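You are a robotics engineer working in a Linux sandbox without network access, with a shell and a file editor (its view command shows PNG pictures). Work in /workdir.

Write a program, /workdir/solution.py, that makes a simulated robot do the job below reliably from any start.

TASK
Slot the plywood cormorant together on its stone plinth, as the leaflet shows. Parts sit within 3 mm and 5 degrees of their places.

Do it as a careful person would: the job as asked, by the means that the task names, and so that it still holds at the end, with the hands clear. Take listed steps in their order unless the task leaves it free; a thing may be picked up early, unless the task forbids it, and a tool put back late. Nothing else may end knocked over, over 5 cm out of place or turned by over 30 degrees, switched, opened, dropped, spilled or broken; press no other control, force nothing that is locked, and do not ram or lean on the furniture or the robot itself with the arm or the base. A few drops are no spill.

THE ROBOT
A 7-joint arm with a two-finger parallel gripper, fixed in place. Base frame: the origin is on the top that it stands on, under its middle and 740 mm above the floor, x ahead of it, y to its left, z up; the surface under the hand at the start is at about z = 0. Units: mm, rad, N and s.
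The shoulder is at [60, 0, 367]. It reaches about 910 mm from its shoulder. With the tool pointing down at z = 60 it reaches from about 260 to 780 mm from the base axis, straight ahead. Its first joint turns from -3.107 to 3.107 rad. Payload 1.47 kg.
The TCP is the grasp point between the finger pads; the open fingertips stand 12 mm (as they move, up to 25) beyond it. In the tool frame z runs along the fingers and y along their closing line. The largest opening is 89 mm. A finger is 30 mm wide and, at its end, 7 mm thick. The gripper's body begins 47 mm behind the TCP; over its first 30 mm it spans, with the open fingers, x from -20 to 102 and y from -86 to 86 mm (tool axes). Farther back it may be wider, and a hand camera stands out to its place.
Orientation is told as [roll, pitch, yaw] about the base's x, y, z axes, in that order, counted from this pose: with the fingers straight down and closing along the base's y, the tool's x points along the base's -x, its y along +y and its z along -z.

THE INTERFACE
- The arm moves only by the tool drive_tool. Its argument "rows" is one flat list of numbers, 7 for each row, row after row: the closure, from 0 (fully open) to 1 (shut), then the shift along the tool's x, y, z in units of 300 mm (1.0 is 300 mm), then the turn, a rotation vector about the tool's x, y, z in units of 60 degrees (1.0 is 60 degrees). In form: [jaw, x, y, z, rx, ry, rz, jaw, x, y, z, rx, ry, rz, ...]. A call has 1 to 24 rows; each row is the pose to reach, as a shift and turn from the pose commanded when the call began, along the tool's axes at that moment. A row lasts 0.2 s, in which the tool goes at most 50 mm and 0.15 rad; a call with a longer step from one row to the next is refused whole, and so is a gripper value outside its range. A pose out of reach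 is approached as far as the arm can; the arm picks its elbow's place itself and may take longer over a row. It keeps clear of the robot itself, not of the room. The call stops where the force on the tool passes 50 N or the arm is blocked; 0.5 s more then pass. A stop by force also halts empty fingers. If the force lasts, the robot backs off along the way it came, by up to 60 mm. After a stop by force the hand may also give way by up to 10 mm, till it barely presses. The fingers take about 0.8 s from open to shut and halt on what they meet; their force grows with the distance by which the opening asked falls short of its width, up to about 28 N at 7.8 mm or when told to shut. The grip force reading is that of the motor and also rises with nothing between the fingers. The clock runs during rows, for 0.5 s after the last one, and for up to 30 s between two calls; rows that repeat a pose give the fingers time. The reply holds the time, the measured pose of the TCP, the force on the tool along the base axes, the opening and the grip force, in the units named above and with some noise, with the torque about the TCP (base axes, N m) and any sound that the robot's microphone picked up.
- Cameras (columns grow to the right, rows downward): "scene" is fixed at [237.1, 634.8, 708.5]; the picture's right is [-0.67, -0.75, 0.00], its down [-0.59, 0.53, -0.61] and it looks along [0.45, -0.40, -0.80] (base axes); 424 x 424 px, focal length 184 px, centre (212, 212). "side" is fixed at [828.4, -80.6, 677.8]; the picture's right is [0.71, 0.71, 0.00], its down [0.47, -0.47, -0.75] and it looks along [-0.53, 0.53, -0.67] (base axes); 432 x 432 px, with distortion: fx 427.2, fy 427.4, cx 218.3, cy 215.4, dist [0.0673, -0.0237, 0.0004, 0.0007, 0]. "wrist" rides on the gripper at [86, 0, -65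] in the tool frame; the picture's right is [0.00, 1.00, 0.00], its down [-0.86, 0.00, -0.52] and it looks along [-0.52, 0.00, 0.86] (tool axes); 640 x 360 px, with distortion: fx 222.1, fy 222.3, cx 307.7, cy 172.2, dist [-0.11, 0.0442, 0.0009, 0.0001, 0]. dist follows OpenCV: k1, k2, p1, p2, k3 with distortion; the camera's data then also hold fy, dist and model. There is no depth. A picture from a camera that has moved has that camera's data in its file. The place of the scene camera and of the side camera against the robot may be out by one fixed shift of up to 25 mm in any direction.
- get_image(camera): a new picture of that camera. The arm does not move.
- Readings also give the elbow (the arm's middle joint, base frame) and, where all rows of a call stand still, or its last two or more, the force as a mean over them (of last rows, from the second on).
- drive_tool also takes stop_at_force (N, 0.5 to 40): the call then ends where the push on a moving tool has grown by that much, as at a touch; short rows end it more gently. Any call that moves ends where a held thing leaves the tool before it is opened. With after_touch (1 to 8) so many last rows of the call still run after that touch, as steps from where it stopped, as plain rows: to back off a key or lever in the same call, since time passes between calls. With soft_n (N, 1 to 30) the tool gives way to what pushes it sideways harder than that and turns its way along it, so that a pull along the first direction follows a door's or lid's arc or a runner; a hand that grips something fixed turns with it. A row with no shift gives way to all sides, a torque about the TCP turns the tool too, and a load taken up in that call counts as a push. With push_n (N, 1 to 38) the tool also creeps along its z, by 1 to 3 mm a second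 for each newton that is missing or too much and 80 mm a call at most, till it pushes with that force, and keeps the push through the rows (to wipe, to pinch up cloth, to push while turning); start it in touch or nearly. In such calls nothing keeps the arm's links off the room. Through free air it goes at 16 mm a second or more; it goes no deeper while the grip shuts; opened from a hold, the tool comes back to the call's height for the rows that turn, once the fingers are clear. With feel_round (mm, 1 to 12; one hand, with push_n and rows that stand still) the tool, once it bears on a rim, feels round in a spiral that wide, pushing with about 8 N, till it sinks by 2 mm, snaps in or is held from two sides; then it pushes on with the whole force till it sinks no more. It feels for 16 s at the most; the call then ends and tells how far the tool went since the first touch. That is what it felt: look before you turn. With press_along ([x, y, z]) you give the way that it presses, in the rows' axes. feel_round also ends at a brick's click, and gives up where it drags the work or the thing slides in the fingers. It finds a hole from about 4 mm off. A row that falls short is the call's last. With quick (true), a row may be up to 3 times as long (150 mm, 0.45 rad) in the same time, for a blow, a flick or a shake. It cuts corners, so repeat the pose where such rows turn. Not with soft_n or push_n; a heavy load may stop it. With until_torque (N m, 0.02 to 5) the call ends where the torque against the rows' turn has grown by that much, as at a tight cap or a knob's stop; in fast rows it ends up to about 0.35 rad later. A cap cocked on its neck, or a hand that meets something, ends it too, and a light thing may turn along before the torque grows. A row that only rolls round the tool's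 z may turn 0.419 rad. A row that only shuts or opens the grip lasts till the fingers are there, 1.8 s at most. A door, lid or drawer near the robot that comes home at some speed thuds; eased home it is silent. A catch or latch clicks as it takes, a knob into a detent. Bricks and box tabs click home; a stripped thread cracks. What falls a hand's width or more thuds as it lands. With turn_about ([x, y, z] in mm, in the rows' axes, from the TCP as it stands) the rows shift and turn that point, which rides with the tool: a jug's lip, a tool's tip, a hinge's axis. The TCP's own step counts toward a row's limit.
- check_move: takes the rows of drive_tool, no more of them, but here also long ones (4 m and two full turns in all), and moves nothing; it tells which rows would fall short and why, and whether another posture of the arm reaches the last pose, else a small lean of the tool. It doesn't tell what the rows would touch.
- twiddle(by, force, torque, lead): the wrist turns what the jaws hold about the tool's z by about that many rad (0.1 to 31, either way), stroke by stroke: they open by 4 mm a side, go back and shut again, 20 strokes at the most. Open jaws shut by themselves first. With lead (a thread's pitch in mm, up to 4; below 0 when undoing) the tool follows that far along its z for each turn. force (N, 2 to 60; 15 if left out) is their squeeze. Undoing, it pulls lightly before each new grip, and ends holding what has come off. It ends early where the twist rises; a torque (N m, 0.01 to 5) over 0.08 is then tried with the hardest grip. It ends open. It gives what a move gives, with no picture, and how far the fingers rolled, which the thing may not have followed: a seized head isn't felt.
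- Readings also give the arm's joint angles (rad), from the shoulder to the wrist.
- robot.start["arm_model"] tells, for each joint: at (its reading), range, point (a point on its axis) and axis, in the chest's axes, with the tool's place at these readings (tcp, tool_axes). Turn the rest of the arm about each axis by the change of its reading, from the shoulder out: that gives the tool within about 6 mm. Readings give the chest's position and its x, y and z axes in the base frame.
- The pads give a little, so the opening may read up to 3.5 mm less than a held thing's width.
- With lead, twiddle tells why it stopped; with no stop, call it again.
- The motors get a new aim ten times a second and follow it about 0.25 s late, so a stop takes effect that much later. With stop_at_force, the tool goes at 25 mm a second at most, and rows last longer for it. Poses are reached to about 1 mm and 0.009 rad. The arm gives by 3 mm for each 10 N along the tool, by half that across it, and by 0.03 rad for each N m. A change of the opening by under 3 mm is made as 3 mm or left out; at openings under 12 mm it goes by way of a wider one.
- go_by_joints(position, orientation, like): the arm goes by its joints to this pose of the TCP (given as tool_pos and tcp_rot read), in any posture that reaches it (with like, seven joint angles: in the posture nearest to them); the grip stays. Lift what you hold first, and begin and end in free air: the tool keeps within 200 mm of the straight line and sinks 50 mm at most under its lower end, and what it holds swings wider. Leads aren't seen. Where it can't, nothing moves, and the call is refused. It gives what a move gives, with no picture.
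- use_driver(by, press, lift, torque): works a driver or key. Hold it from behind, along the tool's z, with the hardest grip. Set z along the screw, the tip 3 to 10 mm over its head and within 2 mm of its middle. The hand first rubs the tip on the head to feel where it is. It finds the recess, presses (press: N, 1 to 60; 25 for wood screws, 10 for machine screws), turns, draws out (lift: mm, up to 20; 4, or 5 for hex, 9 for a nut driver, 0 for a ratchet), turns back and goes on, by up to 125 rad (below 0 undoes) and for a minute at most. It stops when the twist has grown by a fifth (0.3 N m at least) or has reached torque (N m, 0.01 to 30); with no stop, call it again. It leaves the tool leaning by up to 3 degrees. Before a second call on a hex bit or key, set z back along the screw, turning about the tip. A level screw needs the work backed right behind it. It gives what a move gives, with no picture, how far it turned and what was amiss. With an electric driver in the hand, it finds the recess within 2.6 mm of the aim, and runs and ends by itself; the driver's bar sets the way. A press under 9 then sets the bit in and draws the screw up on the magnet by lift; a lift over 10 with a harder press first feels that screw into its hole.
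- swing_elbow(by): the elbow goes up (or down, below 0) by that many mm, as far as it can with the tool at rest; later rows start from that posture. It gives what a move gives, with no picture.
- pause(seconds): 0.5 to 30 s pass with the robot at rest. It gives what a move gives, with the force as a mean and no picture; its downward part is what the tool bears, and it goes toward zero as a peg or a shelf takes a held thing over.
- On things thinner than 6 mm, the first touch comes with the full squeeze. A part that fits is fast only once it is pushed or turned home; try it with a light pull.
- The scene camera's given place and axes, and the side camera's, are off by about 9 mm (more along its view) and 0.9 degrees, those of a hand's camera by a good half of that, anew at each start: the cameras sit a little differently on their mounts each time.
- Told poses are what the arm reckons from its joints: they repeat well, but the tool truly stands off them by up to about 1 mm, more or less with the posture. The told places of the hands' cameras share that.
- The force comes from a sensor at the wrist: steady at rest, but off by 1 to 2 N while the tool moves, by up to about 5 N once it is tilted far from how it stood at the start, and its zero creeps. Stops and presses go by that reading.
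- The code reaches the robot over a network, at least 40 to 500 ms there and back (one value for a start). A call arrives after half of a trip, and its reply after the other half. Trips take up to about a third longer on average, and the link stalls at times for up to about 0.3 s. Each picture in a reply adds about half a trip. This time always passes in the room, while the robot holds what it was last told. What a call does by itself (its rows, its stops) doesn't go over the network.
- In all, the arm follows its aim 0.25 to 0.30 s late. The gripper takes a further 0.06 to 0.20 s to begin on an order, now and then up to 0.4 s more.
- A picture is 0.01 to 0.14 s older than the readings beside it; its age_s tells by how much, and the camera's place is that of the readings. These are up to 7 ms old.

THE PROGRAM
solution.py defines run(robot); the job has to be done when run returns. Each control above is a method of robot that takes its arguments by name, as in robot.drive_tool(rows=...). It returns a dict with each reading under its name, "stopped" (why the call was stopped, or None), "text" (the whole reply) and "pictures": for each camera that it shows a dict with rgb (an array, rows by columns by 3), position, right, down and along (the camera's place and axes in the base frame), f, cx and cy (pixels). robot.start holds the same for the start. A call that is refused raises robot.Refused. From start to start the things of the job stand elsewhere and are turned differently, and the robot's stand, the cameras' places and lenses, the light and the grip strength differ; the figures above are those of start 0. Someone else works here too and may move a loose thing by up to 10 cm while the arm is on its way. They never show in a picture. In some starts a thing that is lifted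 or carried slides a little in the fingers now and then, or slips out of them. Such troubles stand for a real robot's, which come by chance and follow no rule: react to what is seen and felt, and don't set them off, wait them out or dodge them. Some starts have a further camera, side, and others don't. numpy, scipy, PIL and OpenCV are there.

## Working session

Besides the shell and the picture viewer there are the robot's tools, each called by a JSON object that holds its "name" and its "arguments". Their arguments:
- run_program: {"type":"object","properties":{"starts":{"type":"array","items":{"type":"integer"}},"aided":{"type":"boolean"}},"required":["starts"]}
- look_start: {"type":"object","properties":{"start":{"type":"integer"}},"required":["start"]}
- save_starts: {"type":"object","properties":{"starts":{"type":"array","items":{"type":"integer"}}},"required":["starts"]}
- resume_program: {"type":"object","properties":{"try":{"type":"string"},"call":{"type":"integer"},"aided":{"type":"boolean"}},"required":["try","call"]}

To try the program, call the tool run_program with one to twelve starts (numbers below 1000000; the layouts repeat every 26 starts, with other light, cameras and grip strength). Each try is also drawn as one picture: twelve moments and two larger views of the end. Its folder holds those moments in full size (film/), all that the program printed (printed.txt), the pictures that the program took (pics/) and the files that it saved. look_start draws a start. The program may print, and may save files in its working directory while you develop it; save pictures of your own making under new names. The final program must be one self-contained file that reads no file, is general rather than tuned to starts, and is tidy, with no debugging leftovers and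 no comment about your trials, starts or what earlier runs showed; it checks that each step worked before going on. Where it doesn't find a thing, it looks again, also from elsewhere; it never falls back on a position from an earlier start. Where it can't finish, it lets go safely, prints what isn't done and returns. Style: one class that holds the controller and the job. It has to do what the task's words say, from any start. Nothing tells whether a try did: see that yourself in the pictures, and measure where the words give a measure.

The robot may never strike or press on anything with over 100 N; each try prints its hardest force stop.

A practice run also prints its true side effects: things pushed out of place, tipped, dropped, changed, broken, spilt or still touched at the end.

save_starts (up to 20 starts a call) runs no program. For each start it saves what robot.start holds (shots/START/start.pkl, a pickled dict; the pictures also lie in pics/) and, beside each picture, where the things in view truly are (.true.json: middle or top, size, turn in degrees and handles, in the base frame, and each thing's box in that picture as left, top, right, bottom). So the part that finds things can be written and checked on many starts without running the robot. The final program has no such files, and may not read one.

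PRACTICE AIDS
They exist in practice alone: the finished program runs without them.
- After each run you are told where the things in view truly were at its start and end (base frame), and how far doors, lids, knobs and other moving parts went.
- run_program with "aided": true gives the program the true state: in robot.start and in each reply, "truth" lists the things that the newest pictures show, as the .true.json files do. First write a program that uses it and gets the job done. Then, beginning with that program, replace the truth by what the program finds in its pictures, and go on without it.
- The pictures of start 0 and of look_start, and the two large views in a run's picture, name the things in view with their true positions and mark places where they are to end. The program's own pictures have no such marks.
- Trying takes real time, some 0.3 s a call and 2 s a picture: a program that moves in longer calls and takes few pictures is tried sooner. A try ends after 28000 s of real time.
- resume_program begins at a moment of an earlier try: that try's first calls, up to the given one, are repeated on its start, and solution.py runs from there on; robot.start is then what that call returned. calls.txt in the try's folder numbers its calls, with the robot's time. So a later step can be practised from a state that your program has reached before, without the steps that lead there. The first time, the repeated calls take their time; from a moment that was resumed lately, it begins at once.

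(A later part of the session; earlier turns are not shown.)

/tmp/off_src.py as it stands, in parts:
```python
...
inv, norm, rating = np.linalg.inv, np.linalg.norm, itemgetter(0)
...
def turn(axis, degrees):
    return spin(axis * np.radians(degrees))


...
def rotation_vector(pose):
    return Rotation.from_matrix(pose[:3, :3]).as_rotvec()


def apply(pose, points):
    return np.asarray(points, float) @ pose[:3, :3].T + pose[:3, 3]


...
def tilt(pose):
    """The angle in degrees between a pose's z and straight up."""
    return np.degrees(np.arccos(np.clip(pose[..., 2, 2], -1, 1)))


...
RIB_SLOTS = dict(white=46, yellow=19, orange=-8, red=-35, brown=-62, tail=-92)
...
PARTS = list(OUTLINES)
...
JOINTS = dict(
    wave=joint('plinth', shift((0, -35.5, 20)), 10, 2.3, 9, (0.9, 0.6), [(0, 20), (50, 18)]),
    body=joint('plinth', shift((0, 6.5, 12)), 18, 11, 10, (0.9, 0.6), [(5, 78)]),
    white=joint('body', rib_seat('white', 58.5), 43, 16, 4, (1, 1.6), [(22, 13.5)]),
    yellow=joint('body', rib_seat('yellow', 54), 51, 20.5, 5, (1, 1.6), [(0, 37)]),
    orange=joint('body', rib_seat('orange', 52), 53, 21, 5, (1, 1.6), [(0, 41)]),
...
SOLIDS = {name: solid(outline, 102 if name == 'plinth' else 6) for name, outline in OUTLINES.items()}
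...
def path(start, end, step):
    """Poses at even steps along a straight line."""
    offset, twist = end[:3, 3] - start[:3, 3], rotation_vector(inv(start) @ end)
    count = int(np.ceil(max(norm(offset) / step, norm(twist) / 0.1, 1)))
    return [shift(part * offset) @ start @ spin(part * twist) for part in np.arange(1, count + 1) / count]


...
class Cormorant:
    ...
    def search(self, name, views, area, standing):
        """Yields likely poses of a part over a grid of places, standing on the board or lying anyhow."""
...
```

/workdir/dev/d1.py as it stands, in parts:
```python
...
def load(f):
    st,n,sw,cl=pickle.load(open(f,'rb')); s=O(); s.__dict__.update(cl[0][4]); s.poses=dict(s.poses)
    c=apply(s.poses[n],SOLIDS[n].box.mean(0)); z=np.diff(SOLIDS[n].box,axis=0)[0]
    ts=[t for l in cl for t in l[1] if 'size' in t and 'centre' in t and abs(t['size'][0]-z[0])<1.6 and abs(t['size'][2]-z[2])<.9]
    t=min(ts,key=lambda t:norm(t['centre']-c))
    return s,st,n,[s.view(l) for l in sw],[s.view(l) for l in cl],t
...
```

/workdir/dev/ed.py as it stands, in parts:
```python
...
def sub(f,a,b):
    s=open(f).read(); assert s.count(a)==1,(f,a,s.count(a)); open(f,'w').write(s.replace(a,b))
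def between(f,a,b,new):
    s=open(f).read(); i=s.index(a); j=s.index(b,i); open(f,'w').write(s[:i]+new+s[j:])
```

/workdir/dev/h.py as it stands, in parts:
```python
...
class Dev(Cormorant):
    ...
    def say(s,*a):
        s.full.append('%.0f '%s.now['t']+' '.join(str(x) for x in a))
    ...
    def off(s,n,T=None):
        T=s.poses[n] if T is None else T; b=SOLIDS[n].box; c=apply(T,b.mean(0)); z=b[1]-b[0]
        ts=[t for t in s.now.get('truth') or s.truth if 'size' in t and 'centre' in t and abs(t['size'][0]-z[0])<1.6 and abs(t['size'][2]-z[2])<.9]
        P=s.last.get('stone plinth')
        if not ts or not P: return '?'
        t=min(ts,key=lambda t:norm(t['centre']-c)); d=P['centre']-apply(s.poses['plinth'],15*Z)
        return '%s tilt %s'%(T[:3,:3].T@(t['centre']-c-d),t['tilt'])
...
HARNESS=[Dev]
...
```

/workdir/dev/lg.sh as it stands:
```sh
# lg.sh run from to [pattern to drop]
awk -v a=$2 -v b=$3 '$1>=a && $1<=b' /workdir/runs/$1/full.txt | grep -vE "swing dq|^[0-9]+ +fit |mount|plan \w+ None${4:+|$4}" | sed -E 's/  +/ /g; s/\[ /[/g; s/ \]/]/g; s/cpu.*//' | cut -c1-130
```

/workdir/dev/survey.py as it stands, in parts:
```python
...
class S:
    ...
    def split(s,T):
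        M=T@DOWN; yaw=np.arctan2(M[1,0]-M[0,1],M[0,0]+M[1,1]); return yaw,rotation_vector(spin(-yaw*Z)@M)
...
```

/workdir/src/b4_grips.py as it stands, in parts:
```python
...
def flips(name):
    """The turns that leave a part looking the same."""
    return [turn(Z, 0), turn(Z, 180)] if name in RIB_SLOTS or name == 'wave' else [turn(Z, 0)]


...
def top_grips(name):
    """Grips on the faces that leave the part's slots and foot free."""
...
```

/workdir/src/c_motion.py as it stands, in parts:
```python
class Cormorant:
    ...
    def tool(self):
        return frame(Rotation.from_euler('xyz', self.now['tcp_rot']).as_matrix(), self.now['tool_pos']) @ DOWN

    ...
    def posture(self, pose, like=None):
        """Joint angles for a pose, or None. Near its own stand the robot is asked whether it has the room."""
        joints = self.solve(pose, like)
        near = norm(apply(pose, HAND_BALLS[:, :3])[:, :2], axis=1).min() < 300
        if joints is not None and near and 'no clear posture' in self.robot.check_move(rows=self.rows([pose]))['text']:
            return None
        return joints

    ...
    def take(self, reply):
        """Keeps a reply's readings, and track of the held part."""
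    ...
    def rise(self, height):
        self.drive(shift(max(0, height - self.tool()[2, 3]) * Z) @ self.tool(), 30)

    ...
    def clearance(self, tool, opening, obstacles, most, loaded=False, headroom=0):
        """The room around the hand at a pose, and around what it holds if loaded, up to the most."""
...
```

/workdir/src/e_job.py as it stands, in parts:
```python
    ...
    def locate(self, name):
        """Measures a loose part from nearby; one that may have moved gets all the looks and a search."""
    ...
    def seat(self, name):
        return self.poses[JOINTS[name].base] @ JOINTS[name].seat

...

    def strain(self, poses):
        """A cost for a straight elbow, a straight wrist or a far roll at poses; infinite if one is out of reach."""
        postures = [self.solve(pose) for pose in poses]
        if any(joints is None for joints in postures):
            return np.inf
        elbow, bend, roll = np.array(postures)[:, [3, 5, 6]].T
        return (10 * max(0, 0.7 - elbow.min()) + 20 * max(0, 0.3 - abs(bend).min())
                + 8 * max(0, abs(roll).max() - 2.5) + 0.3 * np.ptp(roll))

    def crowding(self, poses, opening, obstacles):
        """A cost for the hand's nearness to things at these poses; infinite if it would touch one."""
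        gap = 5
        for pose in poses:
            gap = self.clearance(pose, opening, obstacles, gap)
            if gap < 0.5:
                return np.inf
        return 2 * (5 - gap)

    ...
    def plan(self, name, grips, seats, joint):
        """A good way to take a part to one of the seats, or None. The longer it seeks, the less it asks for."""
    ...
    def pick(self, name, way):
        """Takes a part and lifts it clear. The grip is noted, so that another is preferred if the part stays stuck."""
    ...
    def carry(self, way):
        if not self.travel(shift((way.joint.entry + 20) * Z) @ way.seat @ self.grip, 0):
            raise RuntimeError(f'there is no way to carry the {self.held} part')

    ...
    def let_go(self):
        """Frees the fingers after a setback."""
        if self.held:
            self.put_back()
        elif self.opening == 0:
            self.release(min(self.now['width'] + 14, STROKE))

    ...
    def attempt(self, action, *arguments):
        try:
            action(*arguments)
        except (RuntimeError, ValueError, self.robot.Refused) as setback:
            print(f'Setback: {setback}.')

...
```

```bash
cd /workdir && grep -n "slipped" runs/032_start117/full.txt | head; N=$(grep "slipped" runs/032_start117/full.txt | head -1 | awk '{print $1}'); bash dev/lg.sh 032_start117 $((N-14)) $((N+6)) | head -60; ls dev; cat src/c_motion*.py
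```

```text
135:366 SETBACK the red part slipped out of the fingers
358 picked red 6.0 [-1.1 -1.3 -11.3] tilt 1
364 stopped stopped in row 10: the held thing left the tool; the commanded pose is now the m
366 SETBACK the red part slipped out of the fingers
369 survey
base.py
build.py
cal.pkl
cal0.py
cal1.py
col.py
collect.py
colours.pkl
d1.py
d10.py
d11.py
d2.py
d3.py
d4.py
d5.py
d6.py
d7.py
d8.py
d9.py
data.py
drop.py
dropw.py
e1.py
e10.py
e11.py
e12.py
e2.py
e3.py
e4.py
e5.py
e6.py
e7.py
e8.py
e9.py
ed.py
ex.py
ex2.py
faces.py
fin.py
gold.pkl
h.py
lg.sh
lib.py
oc.py
off.py
p1.py
p2.py
p3.py
p4.py
p5.py
pk.py
pk2.py
probe.py
probe2.py
probe3.py
q1.py
q2.py
q3.py
q4.py
q5.py
q6.py
q7.py
shapes.py
sheet.py
sl.py
slides.py
survey.py
t1.py
t2.py
t3.py
t4.py
t5.py
t6.py
t7.py
t8.py
tr.py
v1.py
v2.py
vis.py
x2.npy


class Cormorant:
    """Controls the arm and builds the cormorant. A step that fails raises RuntimeError and is tried anew."""

    def __init__(self, robot):
        self.robot, self.now = robot, robot.start
        self.arm = {key: np.array(value, float) for key, value in self.now['arm_model'].items()}
        self.chest = frame(np.array(self.now['chest axes']).T, self.now['chest position'])
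        self.opening = STROKE
        self.held = self.grip = None
        self.mount, self.white = np.zeros(6), np.ones(3, np.float32)
        self.ground, self.headroom = BOARD[2], 180
        self.board, self.walls, self.recess = None, [], 0
        self.doubt, self.vain_searches = False, 0
        self.poses, self.racks, self.built = {}, {}, []
        self.handled, self.decoys, self.tried = set(), [], []
        self.random = np.random.default_rng(0)

    # ---- the arm ----

    def tool(self):
        return frame(Rotation.from_euler('xyz', self.now['tcp_rot']).as_matrix(), self.now['tool_pos']) @ DOWN

    def forward(self, joints):
        """The tool's pose at these joint angles, with each joint's axis and a point on it."""
        pose, axes, points = self.chest, [], []
        for axis, point, angle in zip(self.arm['axis'], self.arm['point'], joints - self.arm['at']):
            axes.append(pose[:3, :3] @ axis)
            points.append(apply(pose, point))
            pose = pose @ shift(point) @ spin(axis * angle) @ shift(-point)
        return pose @ frame(self.arm['tool_axes'].T, self.arm['tcp']), np.array(axes), np.array(points)

    def solve(self, goal, joints=None):
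        """Joint angles for a pose, or None: those nearest to the given ones, or else with the elbow straight up."""
        fresh = joints is None
        if fresh:
            azimuth = np.arctan2(goal[1, 3], goal[0, 3] - 60)
            joints = (azimuth, 0.5, 0, 1.8, 0, 0.84, wrap(azimuth - np.radians(heading(goal))))
        joints, (low, high) = np.array(joints, float), self.arm['range'].T
        for _ in range(20):
            pose, axes, points = self.forward(joints)
            error = np.r_[goal[:3, 3] - pose[:3, 3], 300 * rotation_vector(goal @ inv(pose))]
            if norm(error) < 1:
                joints[6] = wrap(joints[6]) if fresh else joints[6]
                room = min(*(joints - low), *(high - joints))
                return joints if (room > 0.1 and abs(joints[0]) < 1.95 if fresh else room > -0.1) else None
            jacobian = np.vstack([np.cross(axes, pose[:3, 3] - points).T, 300 * axes.T])
            jacobian[:, 2] *= not fresh
            step = jacobian.T @ np.linalg.solve(jacobian @ jacobian.T + 100 * np.eye(6), error)
            joints += step * min(1, 0.6 / abs(step).max())
        return None

    def posture(self, pose, like=None):
        """Joint angles for a pose, or None. Near its own stand the robot is asked whether it has the room."""
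        joints = self.solve(pose, like)
        near = norm(apply(pose, HAND_BALLS[:, :3])[:, :2], axis=1).min() < 300
        if joints is not None and near and 'no clear posture' in self.robot.check_move(rows=self.rows([pose]))['text']:
            return None
        return joints

    def rows(self, poses):
        return np.ravel([(1 - self.opening / STROKE, *change[:3, 3] / 300, *rotation_vector(change) * 3 / np.pi)
                         for change in inv(self.tool()) @ np.array(poses)]).tolist()

    def take(self, reply):
        """Keeps a reply's readings, and track of the held part."""
        self.now = reply
        if self.held:
            self.poses[self.held] = self.tool() @ inv(self.grip)
            if reply['width'] < 3 or 'left the tool' in (reply['stopped'] or ''):
                name, self.held, self.doubt = self.held, None, True
                del self.poses[name]
                raise RuntimeError(f'the {name} part slipped out of the fingers')

    def drive(self, goal, step, via=(), **options):
        """Moves the tool in straight lines, by that many mm a row. Tells whether it got there."""
        corners = [self.tool(), *via, goal]
        poses = [pose for start, end in zip(corners, corners[1:]) for pose in path(start, end, step)]
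        for first in range(0, len(poses), 23):
            batch = poses[first:first + 23]
            self.take(self.robot.drive_tool(rows=self.rows(batch + batch[-1:]), **options))
            if self.now['stopped'] or difference(self.tool(), batch[-1])[0] > 4:
                return False
        return True

    def rise(self, height):
        self.drive(shift(max(0, height - self.tool()[2, 3]) * Z) @ self.tool(), 30)

    def expect_no_touch(self):
        if self.now['stopped']:
            self.doubt = True
            raise RuntimeError(f'the arm stopped short ({self.now["stopped"]})')

    def move(self, goal, step=30, via=(), **options):
        """Moves through free air, by the joints where a single line fails. Tells whether it got there."""
        if max(difference(self.tool(), goal)) < 1 or self.drive(goal, step, via, **options):
            return True
        self.expect_no_touch()
        joints = None if via else self.solve(goal, self.now['joint angles'])
        return joints is not None and self.swing(goal, joints)

    def settle(self, goal):
        """Moves to a pose and corrects until the readings agree with it, or something is touched."""
        for _ in range(3):
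            distance, angle = difference(self.tool(), goal)
            if (distance > 0.5 or angle > 0.3) and not self.drive(goal, 15, stop_at_force=6):
                return

    def swing(self, goal, joints):
        """Goes through free air by the joints. Tells whether the arm found a way."""
        angles = Rotation.from_matrix((goal @ DOWN)[:3, :3]).as_euler('xyz')
        try:
            self.take(self.robot.go_by_joints(position=goal[:3, 3].tolist(), orientation=angles.tolist(),
                                              like=joints.tolist()))
        except self.robot.Refused:
            return False
        self.expect_no_touch()
        return True

    def set_fingers(self, opening):
        self.opening = opening
        change = [1 - opening / STROKE] + [0] * 6
        self.take(self.robot.drive_tool(rows=change * 2))

    # ---- keeping clear ----

    def obstacles(self, without=None):
        """Points on all that is known to stand about: parts, plinth, rails, the board's edge and the leaflet."""
        clouds = [apply(pose, SOLIDS[name].cloud) for name, pose in self.poses.items() if name != without]
        if 'plinth' in self.poses:
            clouds.append(plan_grid(self.poses['plinth'] @ shift(30 * Z), 100, 50, 5))
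        for name, rack in self.racks.items():
            first, last = RAIL_ENDS[name]
            clouds += [plan_grid(rack @ shift(((first + last) / 2, 0, z)), (last - first) / 2, 12, 4)
                       for z in (RAIL_HEIGHT / 2, RAIL_HEIGHT)]
        if self.board is not None:
            top = plan_grid(self.board, *BOARD[:2], 5)
            clouds += [top[[0, -1]], top[:, [0, -1]]]
        clouds += [plan_grid(wall @ shift(self.recess * Y) @ turn(X, 79) @ shift(140 * Y), 400, 140, 20)
                   for wall in self.walls]
        return np.vstack([np.empty((0, 3))] + [cloud.reshape(-1, 3) for cloud in clouds])

    def floor(self, points):
        """The height of the board or the table under points."""
        if self.board is None:
            return self.ground
        return self.ground - BOARD[2] * (abs(apply(inv(self.board), points)[..., :2]) > BOARD[:2]).any(-1)

    def clearance(self, tool, opening, obstacles, most, loaded=False, headroom=0):
        """The room around the hand at a pose, and around what it holds if loaded, up to the most."""
        solids = [(tool, hand_boxes(opening)), (tool, WRIST_BOXES)]
        if loaded:
            solids.append((tool @ inv(self.grip), SOLIDS[self.held].box[None]))
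        for pose, boxes in solids:
            corners = apply(pose, np.where(CORNERS, boxes[:, :1], boxes[:, 1:]))
            most = min(most, (corners[..., 2] - self.floor(corners)).min() - headroom)
            if most > 0:
                points, low, high = apply(inv(pose), obstacles), boxes.min((0, 1)) - most, boxes.max((0, 1)) + most
                most = box_gap(boxes, points[(points[:, 1] > low[1]) & (points[:, 1] < high[1])], most)
        return most

    def route(self, goal, opening):
        """The lowest clear way to a pose, or None: up to one gate, by the joints to another, and down."""
        start, obstacles = self.tool(), self.obstacles(self.held)

        def clear(poses, opening, room=18, headroom=self.headroom):
            return all(self.clearance(pose, opening, obstacles, room + 1, bool(self.held), headroom) > room
                       for pose in poses)

        def gate(end, height, opening, like=None):
            for aside, pose in enumerate(gates(end, max(0, height - end[2, 3]))):
                if clear([pose], opening) and (not aside or clear(path(end, pose, 15)[1:], opening, 5, 0)):
                    joints = self.posture(pose, like)
                    if joints is not None:
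                        return pose, joints
            return None, None

        for height in np.arange(min(start[2, 3], goal[2, 3]), 460, 20):
            first, begin = gate(start, height, self.now['width'], self.now['joint angles'])
            last, end = gate(goal, height, opening)
            if first is not None and last is not None:
                count = int(abs(end - begin).max() / 0.04) + 2
                between = [self.forward(joints)[0] for joints in np.linspace(begin, end, count)]
                if clear(between, opening):
                    return first, between, last, end
        return None

    def travel(self, goal, opening):
        """Takes the hand to a pose, to arrive that far open, if there is a way. Tells whether there was.

        A part is carried along lines, unless the wrist is so straight that it could flip over on them.
        """
        route = self.posture(goal) is not None and self.route(goal, self.now['width'] if self.held else opening)
        if not route:
            return False
        first, between, last, joints = route
        if self.held and min(joints[5], self.now['joint angles'][5]) > 0.3:
            return self.move(goal, 22, via=[first, *between[5:-3:5], last])
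        if not self.move(first):
            return False
        if opening != self.opening:
            self.set_fingers(opening)
        return (self.swing(last, joints) or self.move(last, via=between[5:-3:5])) and self.move(goal)
```

```bash
cd /workdir && sed -n 120,140p runs/032_start117/full.txt | cut -c1-260; cat dev/h.py; python - <<'E'
import pickle,numpy as np
L=pickle.load(open('/workdir/runs/032_start117/log.pkl','rb'))
print(len(L), L[0][:1], type(L[0]), len(L[0]))
for l in L:
    if 350<l[0]<420:
        print(round(l[0],1), [(t['centre'],t.get('tilt')) for t in l[1] if t['name']=='plywood rib' and abs(t['size'][2]-0)>-1 and (t['centre'][2]<30 or t['centre'][0]>560 or t['centre'][2]>110)])
E
```

```text
334    swing dq 1.54 t 2.8 err 0.04 [0.2 0.2]
334    fit plinth 5 [34, 35] [-0.2 -0.6  0.   0.   0.  -0.1] 0.75
334    fit body 3 [34, 35] [-0.2  0.1 -0.   0.1 -0.2  0. ] 0.76
334    fit body 3 [34, 35] [-0.2  0.1 -0.1  0.1 -0.2  0. ] 0.76
334    fit orange 1 [34, 35] [ 0.1 -0.2  0.6 -0.4  0.2 -0.8] 0.68
334 INSPECT orange True [-0.6 -0.5 -0. ] tilt 0
337    swing dq 0.46 t 3.3 err 0.01 [0.5 0.2]
340    swing dq 1.55 t 2.8 err 0.02 [0.3 0.3]
340    fit red 1 [36, 37] [ 0.3 -1.3  0.6 -0.9  0.6 -0.5] 0.84
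340    fit red 1 [36, 37] [ 0.4 -1.1  0.5  0.   0.  -0.3] 0.82
340 located red [-0.7  1.1  0. ] tilt 0 est tilt 0 lean 0 [-195.   -34.6   22.4]
340 plan red rise 15.6 [-0.   0.  59.7  0.  -0.   0. ] cpu 0.4
348    swing dq 3.91 t 5.2 err 0.02 [1.  0.2]
358 picked red 6.0 [ -1.1  -1.3 -11.3] tilt 1
364 stopped stopped in row 10: the held thing left the tool; the commanded pose is now the m
366 SETBACK the red part slipped out of the fingers
369 survey
372    swing dq 0.32 t 1.4 err 0.05 [0.7 0.4]
374    swing dq 1.16 t 2.3 err 0.03 [0.9 0.2]
379    swing dq 2.92 t 4.3 err 0.07 [0.3 0.2]
381    swing dq 1.17 t 2.4 err 0.01 [1.1 0.1]
import pickle,time,traceback
np.set_printoptions(precision=1,suppress=True,linewidth=200)
def six(T): return np.r_[T[:3,3],np.degrees(rotation_vector(T))]
class Dev(Cormorant):
    log=[]; tag=''; truth=[]; full=[]
    def say(s,*a):
        s.full.append('%.0f '%s.now['t']+' '.join(str(x) for x in a))
    def look(s):
        r=s.robot; got=[]
        s.robot=SimpleNamespace(get_image=lambda camera:(got.append(r.get_image(camera=camera)),got[0])[1])
        try: v=super().look()
        finally: s.robot=r
        d=got[0]; s.truth=d.get('truth') or []; s.watch(); v.n=len(s.log)
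        st=dict(poses={k:p.copy() for k,p in s.poses.items()},racks=dict(s.racks),built=list(s.built),held=s.held,grip=s.grip,mount=s.mount.copy(),white=s.white,ground=s.ground,board=s.board,walls=s.walls,headroom=s.headroom)
        s.log.append((s.tag,s.truth,{k:x for k,x in s.now.items() if k not in('pictures','truth')},dict(d['pictures']['wrist']),st)); return v
    last={}
    def watch(s):
        for t in s.truth:
            if 'size' not in t or 'centre' not in t: continue
            if t['name'] in('stone plinth','sculpture board'):
                o=s.last.get(t['name'])
                if o and norm(np.subtract(o['centre'],t['centre']))>2.5: s.say('MOVED',t['name'],o['centre'],t['centre'],o['yaw'],t['yaw']); print(s.full[-1])
                s.last[t['name']]=t
    def off(s,n,T=None):
        T=s.poses[n] if T is None else T; b=SOLIDS[n].box; c=apply(T,b.mean(0)); z=b[1]-b[0]
        ts=[t for t in s.now.get('truth') or s.truth if 'size' in t and 'centre' in t and abs(t['size'][0]-z[0])<1.6 and abs(t['size'][2]-z[2])<.9]
        P=s.last.get('stone plinth')
        if not ts or not P: return '?'
        t=min(ts,key=lambda t:norm(t['centre']-c)); d=P['centre']-apply(s.poses['plinth'],15*Z)
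        return '%s tilt %s'%(T[:3,:3].T@(t['centre']-c-d),t['tilt'])
    def fit(s,names,views,spread,*a,**k):
        p,sup=super().fit(names,views,spread,*a,**k); n=names[0]; c=shift(SOLIDS[n].centre)
        s.say('   fit',n,len(names),[v.n for v in views] if len(views)<5 else len(views),six(inv(s.poses[n]@c)@p[n]@c),'%.2f'%sup); return p,sup
    def survey(s):
        s.tag='survey'; s.say('survey'); super().survey(); s.say('mount',s.mount,'ground %.1f'%s.ground,'missing',[n for n in PARTS if n not in s.poses])
    def explore(s):
        s.tag='explore'; super().explore(); s.say('mount',s.mount,'ground %.1f'%s.ground,'missing',[n for n in PARTS if n not in s.poses])
    def locate(s,n):
        s.tag='loc_'+n; super().locate(n); s.say('located',n,s.off(n),'est tilt %.0f lean %.0f'%(tilt(s.poses[n]),np.degrees(np.arcsin(abs(s.poses[n][2,1])))),apply(inv(s.board)@s.poses[n],SOLIDS[n].centre))
    def inspect(s,n):
        s.tag='insp_'+n; ok=super().inspect(n); s.say('INSPECT',n,ok,s.off(n,s.seat(n))); s.story+=[n+'.']*(ok and n in s.troubled); return ok
    troubled=set()
    def plan(s,n,*a,**k):
        t=time.process_time(); w=super().plan(n,*a,**k); s.say('plan',n,w and 'rise %.1f %s'%(w.rise,six(w.grip@DOWN)),'cpu %.1f'%(time.process_time()-t)); return w
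    def pick(s,n,w):
        s.tag='pick_'+n
        if s.joint: s.story.append('%s>%s%.0f'%('face' if w.opening<=20 else 'edge','rack' if s.joint is INTO_RACK else 'foot' if s.joint is ONTO_FOOT else 'board',tilt(w.seat))); s.say('TRANSFER',n,s.story[-1],'tilts %.0f %.0f'%(180-tilt(s.poses[n]@w.grip),180-tilt(w.seat@w.grip)),'open %.0f'%w.opening,'exit',w.exit[-1]); s.joint=None
        super().pick(n,w); s.tag='held_'+n; s.say('picked',n,s.now['width'],s.off(n))
    home=None
    def lower(s,z,push):
        super().lower(z,push)
        if s.home is not None and s.held:
            h=(s.tool()-s.home)[2,3]; e=inv(s.aimed)@s.tool()@inv(s.grip); s.say('peck %.1f'%h,'rise %.1f'%s.rose,'at',e[:2,3],s.off(s.held),s.note); s.note=''; s.n+=1
    def peck(s,*a):
        s.jams+=[1]; free=super().peck(*a)
        if not free: s.full[-1]+=' R'
        return free
    def insert(s,w):
        seat,j=w.seat,w.joint
        s.aimed=seat; s.home=seat@s.grip; s.rose=w.rise; s.note=''; s.n=0
        if j.base=='board': s.look()
        try: return super().insert(w)
        finally:
            s.home=None
            if s.n>3: s.story.append('p%d'%s.n)
    def measure_grip(s):
        a=s.off(s.held); super().measure_grip(); s.say('regrip',a,'->',s.off(s.held,s.tool()@inv(s.grip))); s.poses[s.held]=s.tool()@inv(s.grip)
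    def shove(s,n):
        p=apply(s.poses[n],SOLIDS[n].centre); s.tag='drag'; ok=super().shove(n); s.story.append('DRAG' if ok else 'nodrag'); s.say('DRAG',n,ok,p,apply(s.poses[n],SOLIDS[n].centre)-p); return ok
    def press_body(s): s.say('PRESS',np.degrees(s.poses['body'][2,0])); s.story.append('PRESS'); super().press_body()
    def take(s,r):
        if r.get('sound'): s.say('sound',r['sound'])
        if r['stopped'] and norm(r['ft_force'])>20 or '50 N' in (r['stopped'] or ''): s.say('HARD',r['stopped'][:90],r['ft_force'],s.tag); s.story.append('HARD')
        if r['stopped'] and 'force' not in r['stopped'] and 'push' not in r['stopped']: s.say('stopped',r['stopped'][:80])
        super().take(r)
    def drive(s,g,step,via=(),**k):
        ok=super().drive(g,step,via,**k)
        if not ok and k.get('stop_at_force',99)>12: s.say('STOP',s.now['stopped'],s.now['ft_force'],six(inv(s.tool())@g),s.now['joint angles'])
        return ok
    jams=[]
    def swing(s,g,q):
        t=s.now['t']; q0=s.now['joint angles']
        if not super().swing(g,q): s.say('REFUSED',q0,q); s.story.append('REFUSED'); return False
        s.say('   swing dq %.2f t %.1f err %.2f'%(abs(q-q0).max(),s.now['t']-t,abs(q-s.now['joint angles']).max()),np.array(difference(g,s.tool()))); return True
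    def posture(s,p,like=None):
        q=super().posture(p,like)
        if q is None and s.solve(p,like) is not None: s.say('   barred',p[:3,3])
        return q
    def route(s,g,o):
        r=super().route(g,o)
        if r is None: s.say('no route',s.tool()[:3,3],g[:3,3])
        return r
    def attempt(s,f,*a):
        try: f(*a)
        except (RuntimeError,s.robot.Refused) as e: s.say('SETBACK',e); s.story.append('!'+str(e).replace('the ','')[:34])
    story=[]; cap=2300
    def step(s):
        if s.now['t']>s.cap and not s.held: raise TimeoutError('cap')
        super().step()
    def transfer(s,n,g,seats,j):
        s.joint=j; s.seats=seats; ok=super().transfer(n,g,seats,j); s.joint=None; return ok
    joint=None
HARNESS=[Dev]
def run(robot):
    j=HARNESS[-1](robot); t=time.time()
    try: j.build()
    except TimeoutError: print('CAP',j.built[-1:])
    except Exception: traceback.print_exc()
    finally:
        print(' '.join(j.story)); print('t',j.now['t'],'pics',len(j.log),'real %.0f cpu %.0f'%(time.time()-t,time.process_time()),'jams',len(j.jams))
        open('full.txt','w').write('\n'.join(j.full)+'\n'); pickle.dump(j.log,open('log.pkl','wb'))
94 ('explore',) <class 'tuple'> 5Traceback (most recent call last):
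  File "<stdin>", line 5, in <module>
TypeError: '<' not supported between instances of 'int' and 'str'
```

```bash
cd /workdir && cat dev/drop.py; python - <<'E'
import glob,re
n=0
for f in sorted(glob.glob('/workdir/runs/0[12-3]*/full.txt')):
    L=open(f).read().split('\n')
    for i,l in enumerate(L):
        m=re.search(r'^(\d+) SETBACK the (\w+) part slipped',l)
        if not m: continue
        name=m.group(2)
        if name not in('white','green','teal','yellow','orange','red','brown','tail','blue'): continue
        prev=[x for x in L[max(0,i-25):i] if re.search(r'^\d+ (picked|TRANSFER|DROP|FORCED|stopped|peck)',x)]
        pk=[x for x in prev if ' picked ' in x]
        st=[x for x in prev if ' stopped ' in x]
        nx=[x for x in L[i:i+400] if f'located {name}' in x][:1]
        tr=any('TRANSFER' in x for x in prev[-4:])
        forced=any(('DROP' in x or 'FORCED' in x) for x in prev[-3:])
        if forced: continue
        n+=1
        print(f.split('/')[-2],name,'T' if tr else '', 'dt',int(m.group(1))-int(pk[-1].split()[0]) if pk else '?', re.search(r'row \d+',st[-1]).group(0) if st and 'row' in st[-1] else '', re.sub(r'\s+',' ',nx[0][nx[0].find('est'):]) if nx else 'LOST')
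print(n)
E
```

```text
class Drop(Dev):
    dropping=None
    def drive(s,goal,step,via=(),**k):
        if s.held not in s.plans or not len(via): return super().drive(goal,step,via=via,**k)
        d=s.plans.pop(s.held); c=[s.tool(),*via,goal]; P=[p for a,b in zip(c,c[1:]) for p in path(a,b,step)]
        i=int(np.clip(d*len(P),0,len(P)-1))
        if i>15: super().drive(P[i-12],step,via=P[:i-12]); P=P[i-11:]; i=11
        P=[s.tool()] if d<0 else P[:i+3]
        rows=[(1 if j<i else .8,*e[:3,3]/300,*rotation_vector(e)*3/np.pi) for j,e in enumerate(inv(s.tool())@np.array(P+P[-1:]*2))]
        n,s.held=s.held,None; s.take(s.robot.drive_tool(rows=np.ravel(rows).tolist())); del s.poses[n]; s.doubt=True; s.troubled.add(n)
        s.say('DROP',n,'%.2f'%d,s.tool()[:3,3]); raise RuntimeError('DROP '+n)
    def build(s):
        rng=np.random.default_rng(int(abs(sum(s.now['joint angles']))*1e4+s.now['pictures']['wrist']['rgb'].sum()))
        s.plans={n:rng.uniform(0,1) for n in (rng.choice(list(RIB_SLOTS)),rng.choice(PARTS))}; super().build()
HARNESS.append(Drop)
015_start1 white  dt 2  0
015_start16 red  dt 3  4
016_start6 orange  dt 48 row 7 0
016_start6 red  dt 47 row 6 0
017_start0 white  dt ? row 16 est tilt 0 lean 0 [ 1.1 88.1 21.4]
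017_start0 yellow T dt 63 row 6 LOST
017_start1 yellow  dt 3 row 11 est tilt 0 lean 0 [147.9 -14.9 24.3]
017_start1 brown  dt ? row 5 est tilt 167 lean 0 [-209.8 108.6 17.9]
017_start1 brown T dt 10 row 15 est tilt 40 lean 0 [199.1 -42.1 21.6]
017_start20 yellow T dt 2 row 5 LOST
017_start6 brown T dt ? row 10 est tilt 166 lean 1 [-194.8 -108.8 16.9]
017_start6 brown T dt 6 row 24 est tilt 92 lean 2 [-306.2 -109.6 19.7]
017_start6 tail  dt ? row 10 est tilt 72 lean 1 [-91.8 108.7 21.3]
019_start15 brown  dt 10 row 17 LOST
019_start22 yellow  dt 62 row 10 est tilt 0 lean 0 [-193.9 41. 24.3]
019_start22 yellow  dt 3 row 11 est tilt 0 lean 0 [-144.1 14.1 24.3]
019_start22 yellow  dt ? row 10 est tilt 0 lean 0 [-144. 15.1 24.3]
019_start22 yellow  dt 2 row 7 est tilt 75 lean 75 [-152.2 -7.5 10.5]
019_start22 yellow T dt 8 row 10 est tilt 90 lean 90 [-101. 54.1 4. ]
019_start22 yellow T dt 8 row 9 est tilt 90 lean 90 [-76.6 58.5 4. ]
019_start22 yellow T dt ? row 3 est tilt 90 lean 89 [-52.8 91.4 3.8]
019_start22 yellow T dt 14 row 2 est tilt 90 lean 89 [188.3 -71.5 3.9]
019_start22 yellow  dt 53 row 3 est tilt 103 lean 71 [ 250.7 -156.9 1.1]
019_start24 white T dt 2 row 4 est tilt 89 lean 89 [61.8 50.5 3.7]
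019_start3 orange  dt 73 row 8 est tilt 103 lean 77 [300.1 59.6 11.1]
019_start3 tail  dt 4 row 15 est tilt 73 lean 73 [192.4 -21.2 11.7]
020_start14 yellow T dt 12 row 22 est tilt 89 lean 76 [-315.9 16.8 10.9]
020_start14 yellow  dt 6 row 20 est tilt 77 lean 77 [-259.3 70.8 8.9]
020_start14 yellow T dt 6 row 23 LOST
020_start17 yellow T dt 11 row 2 est tilt 89 lean 89 [-340. -93. 3.5]
020_start17 yellow T dt 11 row 18 est tilt 90 lean 89 [ 99.5 -73.4 3.5]
020_start25 brown  dt 27 row 7 est tilt 43 lean 1 [194. 108.6 22.3]
020_start4 orange  dt 2 row 7 est tilt 51 lean 0 [-295.5 -63.9 31.9]
020_start4 brown T dt 9 row 13 est tilt 90 lean 90 [ 2.6 -112. 3.4]
020_start4 brown T dt ? row 3 est tilt 90 lean 90 [ 78.1 -125.6 3.8]
025_start1 brown  dt 55 row 10 est tilt 0 lean 0 [194.4 108.2 18.6]
025_start10 orange  dt 47 row 6 est tilt 0 lean 0 [-299. -33.9 25.9]
025_start17 white  dt 3 row 11 est tilt 90 lean 89 [138.9 48.7 3.8]
025_start24 tail T dt ? row 3 est tilt 90 lean 90 [-126.2 -26.5 3.6]
025_start24 tail T dt ? row 3 est tilt 90 lean 90 [-125.6 -28.6 3.4]
025_start24 tail T dt ? row 3 est tilt 90 lean 90 [-125.5 -28.1 3.5]
025_start24 tail T dt ? row 3 est tilt 90 lean 90 [-125.3 -27. 3.5]
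025_start24 tail T dt ? row 3 est tilt 90 lean 90 [-125. -27. 3.6]
025_start24 tail T dt ? row 3 est tilt 90 lean 90 [-124.8 -26.5 3.8]
025_start24 tail T dt ? row 3 est tilt 90 lean 90 [-124.7 -26.1 3.5]
025_start24 tail T dt ? row 3 est tilt 90 lean 90 [-124.8 -23.5 3.4]
025_start24 tail T dt ? row 3 est tilt 90 lean 90 [-124.9 -23. 3.6]
025_start24 tail T dt ? row 3 est tilt 90 lean 90 [-124.7 -21.8 3.5]
025_start24 tail T dt ? row 3 est tilt 89 lean 89 [-124.5 -20.3 3.5]
025_start24 tail T dt ? row 3 est tilt 90 lean 89 [-124.5 -20.4 3.2]
025_start24 tail T dt ? row 3 est tilt 90 lean 90 [-124.7 -19.5 3.5]
025_start24 tail T dt ? row 3 est tilt 90 lean 90 [-124.5 -19.9 3.5]
025_start24 tail T dt ? row 3 est tilt 90 lean 89 [-124.5 -19.5 3.5]
025_start24 tail T dt ? row 3 est tilt 90 lean 90 [-124.5 -17.8 3.6]
025_start24 tail T dt ? row 3 est tilt 89 lean 89 [-124.4 -17.1 3.4]
025_start24 tail T dt ? row 4 LOST
026_start14 red T dt ? row 4 est tilt 90 lean 90 [-344.3 48.6 3. ]
026_start16 yellow  dt 3 row 11 est tilt 0 lean 0 [-145.7 12.5 24.3]
026_start16 brown T dt 4 row 16 est tilt 86 lean 70 [-175.7 18.9 10. ]
026_start17 white  dt 4 row 17 est tilt 167 lean 0 [ 69.3 111.8 21.4]
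026_start17 white T dt ? row 4 est tilt 90 lean 90 [-344.8 80.2 3.6]
026_start17 orange T dt 11 row 23 est tilt 92 lean 79 [-323.8 73.1 9.9]
026_start23 yellow  dt 2 row 8 est tilt 106 lean 74 [178.4 -64.9 11.4]
026_start23 yellow T dt ? row 3 est tilt 91 lean 71 [-254.3 156.3 1.1]
026_start23 yellow T dt ? row 5 est tilt 86 lean 72 [-267.6 158.2 0.7]
026_start23 yellow T dt ? row 4 est tilt 87 lean 76 [-274.4 170. -1.4]
026_start23 yellow T dt ? row 4 est tilt 90 lean 90 [-348.8 190.1 -8.4]
026_start23 yellow  dt 39 row 13 est tilt 145 lean 0 [-225.7 69.5 28.4]
026_start23 yellow T dt 3 row 8 est tilt 168 lean 1 [-439.8 -42.4 15.6]
026_start24 red  dt 2 row 10 est tilt 90 lean 90 [-129.2 -11.6 3.9]
026_start4 brown T dt 8 row 12 est tilt 90 lean 90 [ 126. -119.1 4. ]
026_start6 yellow  dt 2 row 9 est tilt 0 lean 0 [-164.7 22.8 24.3]
026_start6 tail  dt 2 row 7 est tilt 179 lean 1 [-89.3 45.3 23.9]
030_start1 orange  dt 2 row 7 est tilt 76 lean 76 [269.1 78.3 10.4]
030_start1 brown T dt 11 row 20 LOST
030_start23 brown  dt 53 row 10 est tilt 0 lean 0 [194.1 108.5 18.6]
030_start4 brown T dt 5 row 23 est tilt 90 lean 90 [ 218.9 -252.3 -7.7]
030_start6 tail T dt 3 row 10 est tilt 102 lean 68 [-297. 2.6 13.4]
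030_start6 tail T dt 3 row 13 est tilt 90 lean 88 [-159.7 118. 2.6]
030_start6 tail T dt ? row 3 est tilt 91 lean 89 [-132. -113.9 2.2]
030_start6 tail T dt 1 row 1 est tilt 90 lean 89 [-127.3 -120.7 2.2]
030_start6 tail T dt ? row 4 est tilt 91 lean 89 [-129.9 -115.1 2.6]
030_start6 tail T dt ? row 4 est tilt 91 lean 88 [-252.9 116.7 2.7]
032_start117 red  dt 8 row 10 LOST
032_start121 orange  dt 47 row 10 est tilt 105 lean 75 [300.4 6.2 12. ]
032_start121 orange  dt ? row 9 est tilt 0 lean 0 [-122.3 124.3 25.9]
86
```

```bash
cd /workdir && cat src/a_geometry*.py | sed -n 1,200p; cat dev/build.py dev/ed.py; grep -n "JOINTS\b" -A22 src/b2_solids*.py src/b_shapes*.py | cut -d- -f3- | cut -c1-130 | head -60
```

```text
"""Slots the plywood cormorant together on its stone plinth.

Lengths are in mm. Poses are 4 x 4 matrices in the base frame. A flat part has
x along its face, y through its thickness and z up from its lower edge.
"""
import itertools
from collections import Counter
from operator import itemgetter
from types import SimpleNamespace

import cv2
import numpy as np
from scipy.ndimage import gaussian_filter, gaussian_filter1d, label
from scipy.optimize import least_squares
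from scipy.spatial import cKDTree
from scipy.spatial.transform import Rotation

X, Y, Z = np.eye(3)
inv, norm, rating = np.linalg.inv, np.linalg.norm, itemgetter(0)


def frame(rotation=np.eye(3), origin=(0, 0, 0)):
    pose = np.eye(4)
    pose[:3, :3], pose[:3, 3] = rotation, origin
    return pose


def shift(offset):
    return frame(origin=offset)


def spin(vector):
    return frame(cv2.Rodrigues(np.array(vector, float))[0])


def turn(axis, degrees):
    return spin(axis * np.radians(degrees))


def nudge(change):
    """A small move, given in mm along and degrees about x, y and z."""
    return shift(change[:3]) @ spin(np.radians(change[3:6]))


def rotation_vector(pose):
    return Rotation.from_matrix(pose[:3, :3]).as_rotvec()


def apply(pose, points):
    return np.asarray(points, float) @ pose[:3, :3].T + pose[:3, 3]


def heading(pose):
    return np.degrees(np.arctan2(pose[1, 0], pose[0, 0]))


def lying(pose):
    return abs(pose[2, 1]) > 0.65


def tilt(pose):
    """The angle in degrees between a pose's z and straight up."""
    return np.degrees(np.arccos(np.clip(pose[..., 2, 2], -1, 1)))


def cant(pose):
    """The angle in degrees between a pose's x and the level."""
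    return np.degrees(np.arcsin(min(1, abs(pose[2, 0]))))


def difference(first, second):
    """The distance in mm and the angle in degrees between two poses."""
    return norm(first[:3, 3] - second[:3, 3]), np.degrees(norm(rotation_vector(inv(first) @ second)))


def unit(vectors):
    return vectors / (norm(vectors, axis=-1, keepdims=True) + 1e-9)


def soften(misses):
    """Shrinks large misses so that outliers barely count in a least-squares fit."""
    return np.sign(misses) * np.sqrt(np.log1p(misses ** 2))


def wrap(angle):
    return (angle + np.pi) % (2 * np.pi) - np.pi


DOWN = turn(Y, 180)
"""python dev/build.py [harness]  -> solution.py"""
import sys,glob
src=''.join(open(f).read() for f in sorted(glob.glob('/workdir/src/*.py'),key=lambda f:f.replace('b_shapes','b1')))
for h in sys.argv[1:]: src+='\n\n'+open(f'/workdir/dev/{h}.py').read()
open('/workdir/solution.py','w').write(src); compile(src,'solution.py','exec'); print(src.count('\n'),'lines')
V='/workdir/src/d_vision.py'; J='/workdir/src/e_job.py'; M='/workdir/src/c_motion.py'; B='/workdir/src/b_shapes.py'; G='/workdir/src/b4_grips.py'; S='/workdir/src/b2_solids.py'; A='/workdir/src/a_geometry.py'; H='/workdir/dev/h.py'
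def sub(f,a,b):
    s=open(f).read(); assert s.count(a)==1,(f,a,s.count(a)); open(f,'w').write(s.replace(a,b))
def between(f,a,b,new):
    s=open(f).read(); i=s.index(a); j=s.index(b,i); open(f,'w').write(s[:i]+new+s[j:])
src/b_shapes.py:70:JOINTS = dict(
    wave=joint('plinth', shift((0, -35.5, 20)), 10, 2.3, 9, (0.9, 0.6), [(0, 20), (50, 18)]),
    body=joint('plinth', shift((0, 6.5, 12)), 18, 11, 10, (0.9, 0.6), [(5, 78)]),
    white=joint('body', rib_seat('white', 58.5), 43, 16, 4, (1, 1.6), [(22, 13.5)]),
    yellow=joint('body', rib_seat('yellow', 54), 51, 20.5, 5, (1, 1.6), [(0, 37)]),
    orange=joint('body', rib_seat('orange', 52), 53, 21, 5, (1, 1.6), [(0, 41)]),
    red=joint('body', rib_seat('red', 55), 48, 19.5, 5, (1, 1.6), [(0, 35)]),
    brown=joint('body', rib_seat('brown', 61.5), 35, 14, 4, (1, 1.6), [(0, 25)]),
    tail=joint('body', rib_seat('tail', 62), 29, 9, 4, (0.9, 1), [(0, 33)]),
    wing1=joint('orange', inv(rib_seat('orange', 52)) @ shift((-18, 18, 72)), 33, 9, 5, (0.9, 0.7), [(-8, 54)]),
    wing2=joint('orange', inv(rib_seat('orange', 52)) @ shift((-18, -18, 72)), 33, 9, 5, (0.9, 0.7), [(-8, 54)]),
)
INTO_RACK = joint('board', None, RAIL_HEIGHT, 7.5, 3, (5, 0.5))
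ONTO_FOOT = joint('board', None, 0, 0, 3, ())
ONTO_FACE = joint('board', None, 20, 30, 4, ())
```

```bash
cd /workdir && grep -n "def gates" -A14 src/*.py | cut -d- -f3- ; grep -n "def path" -A10 src/*.py | cut -d- -f3-; grep -n "\.route(" src/*.py dev/h.py
```

```text
src/b2_solids.py:126:def gates(pose, rise):
    """Poses that much higher than one: straight up, nearer, farther, and with the arm raised at the shoulder."""
    for outward in (0, -0.12, -0.24, 0.15, 0.3):
        yield shift((*pose[:2, 3] * outward, rise)) @ pose
    arm = pose[:3, 3] - SHOULDER
    yield shift(SHOULDER) @ spin(np.cross(arm, Z) * rise / (arm[:2] @ arm[:2])) @ shift(-SHOULDER) @ pose


def viewpoint(target, distance, yaw, pitch=0, roll=0, slant=0.3):
    """The tool's pose from which its camera sees a point at that slant from the fingers' direction."""
    attitude = turn(Z, yaw) @ turn(X, 180) @ turn(Y, pitch) @ turn(X, roll)
    return shift(target) @ attitude @ shift(-distance * unit(Z - slant * X) - CAMERA)


def poke(spot, yaw, lean=0):
src/b2_solids.py:119:def path(start, end, step):
    """Poses at even steps along a straight line."""
    offset, twist = end[:3, 3] - start[:3, 3], rotation_vector(inv(start) @ end)
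    count = int(np.ceil(max(norm(offset) / step, norm(twist) / 0.1, 1)))
    return [shift(part * offset) @ start @ spin(part * twist) for part in np.arange(1, count + 1) / count]


def gates(pose, rise):
    """Poses that much higher than one: straight up, nearer, farther, and with the arm raised at the shoulder."""
    for outward in (0, -0.12, -0.24, 0.15, 0.3):
        yield shift((*pose[:2, 3] * outward, rise)) @ pose
src/c_motion.py:194:        route = self.posture(goal) is not None and self.route(goal, self.now['width'] if self.held else opening)
dev/h.py:90:        r=super().route(g,o)
```

```bash
cd /workdir/dev && python - <<'E'
from ed import *
sub(M,'''    def travel(self, goal, opening):
''','''    def banked(self, stations, goal):
        """Leans an upright rib on its way, if there is room: should it slip, it topples instead of rolling off."""
        if self.held not in RIB_SLOTS or tilt(np.array(stations) @ inv(self.grip)).max() > 12:
            return stations
        obstacles, bearable = self.obstacles(self.held), self.strain(stations) + 0.5
        ways = (np.array(stations) @ inv(self.grip) @ turn(X, bank) @ self.grip for bank in (30, -30))
        for way in sorted(ways, key=self.strain):
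            corners = [self.tool(), *way, goal]
            roomy = all(self.clearance(pose, self.now['width'], obstacles, 11, True) > 10
                        for start, end in zip(corners, corners[1:]) for pose in path(start, end, 15))
            if roomy and self.strain(way) < bearable and all(self.posture(pose) is not None for pose in way):
                return way
        return stations

    def travel(self, goal, opening):
''')
sub(M,"via=[first, *between[5:-3:5], last])","via=[*self.banked([first, *between[5:-3:5]], last), last])")
# strain belongs with the arm
s=open(J).read(); i=s.index('    def strain(self'); j=s.index('    def crowding(self'); block=s[i:j]
open(J,'w').write(s[:i]+s[j:])
sub(M,'    def rows(self, poses):\n',block+'    def rows(self, poses):\n')
E
cat > roll.py <<'E'
class Roll(Dev):
    """Drops every rib in mid carry, banked or not, and notes where it comes to rest."""
    on=True; isb=False
    def banked(s,st,g):
        w=super().banked(st,g) if s.on else st; s.isb=w is not st
        if s.held in RIB_SLOTS: s.say('bank',s.held,s.on,s.isb)
        return w
    def drive(s,goal,step,via=(),**k):
        if s.held not in RIB_SLOTS or step!=22: return super().drive(goal,step,via=via,**k)
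        c=[s.tool(),*via]; P=[p for a,b in zip(c,c[1:]) for p in path(a,b,step)]
        i=int(np.clip(s.frac*len(P),0,len(P)-1))
        if i>15: s.drive(P[i-12],21.9,via=P[:i-12]); P=P[i-11:]; i=11
        at=P[i]@inv(s.grip); P=P[:i+3]
        rows=[(1 if j<i else .8,*e[:3,3]/300,*rotation_vector(e)*3/np.pi) for j,e in enumerate(inv(s.tool())@np.array(P+P[-1:]*2))]
        n,s.held=s.held,None; s.take(s.robot.drive_tool(rows=np.ravel(rows).tolist())); del s.poses[n]
        s.opening=18; s.at=at; raise KeyError(n)
    def build(s):
        rng=np.random.default_rng(int(abs(sum(s.now['joint angles']))*1e4+s.now['pictures']['wrist']['rgb'].sum()))
        while len(s.built)<2 and s.now['t']<600: s.attempt(s.step)
        k=rng.integers(2); out=[]
        for n in PARTS[2:7]:
            k+=1; s.on=bool(k%2); s.frac=rng.uniform(0.1,0.9)
            try:
                s.let_go(); s.locate(n); w=s.plan(n,top_grips(n),[s.seat(n)@f for f in flips(n)],JOINTS[n]); s.pick(n,w); s.carry(w)
            except KeyError:
                s.rise(300); s.take(s.robot.pause(seconds=6)); b=SOLIDS[n].box; z=b[1]-b[0]
                ts=[t for cam in('scene','wrist') for t in s.robot.get_image(camera=cam).get('truth') or [] if 'size' in t and 'centre' in t and abs(t['size'][0]-z[0])<1.6 and abs(t['size'][2]-z[2])<.9]
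                d=ts and apply(inv(s.board),ts[0]['centre'])
                a=apply(inv(s.board)@s.at,SOLIDS[n].centre)
                out.append('%s%s%d h%d d%s'%(n[0],'B' if s.isb else 'b' if s.on else '-',tilt(s.at),a[2],'%d'%norm((d-a)[:2]) if ts else '??'))
                s.say('ROLL',n,s.on,s.isb,'%.0f'%tilt(s.at),a,d)
            except Exception as e: out.append(n+' '+repr(e)[:30]); s.poses.pop(n,None)
        s.story[:]=out
HARNESS.append(Roll)
E
cd .. && python dev/build.py h roll
```

```text
1699 lines
```

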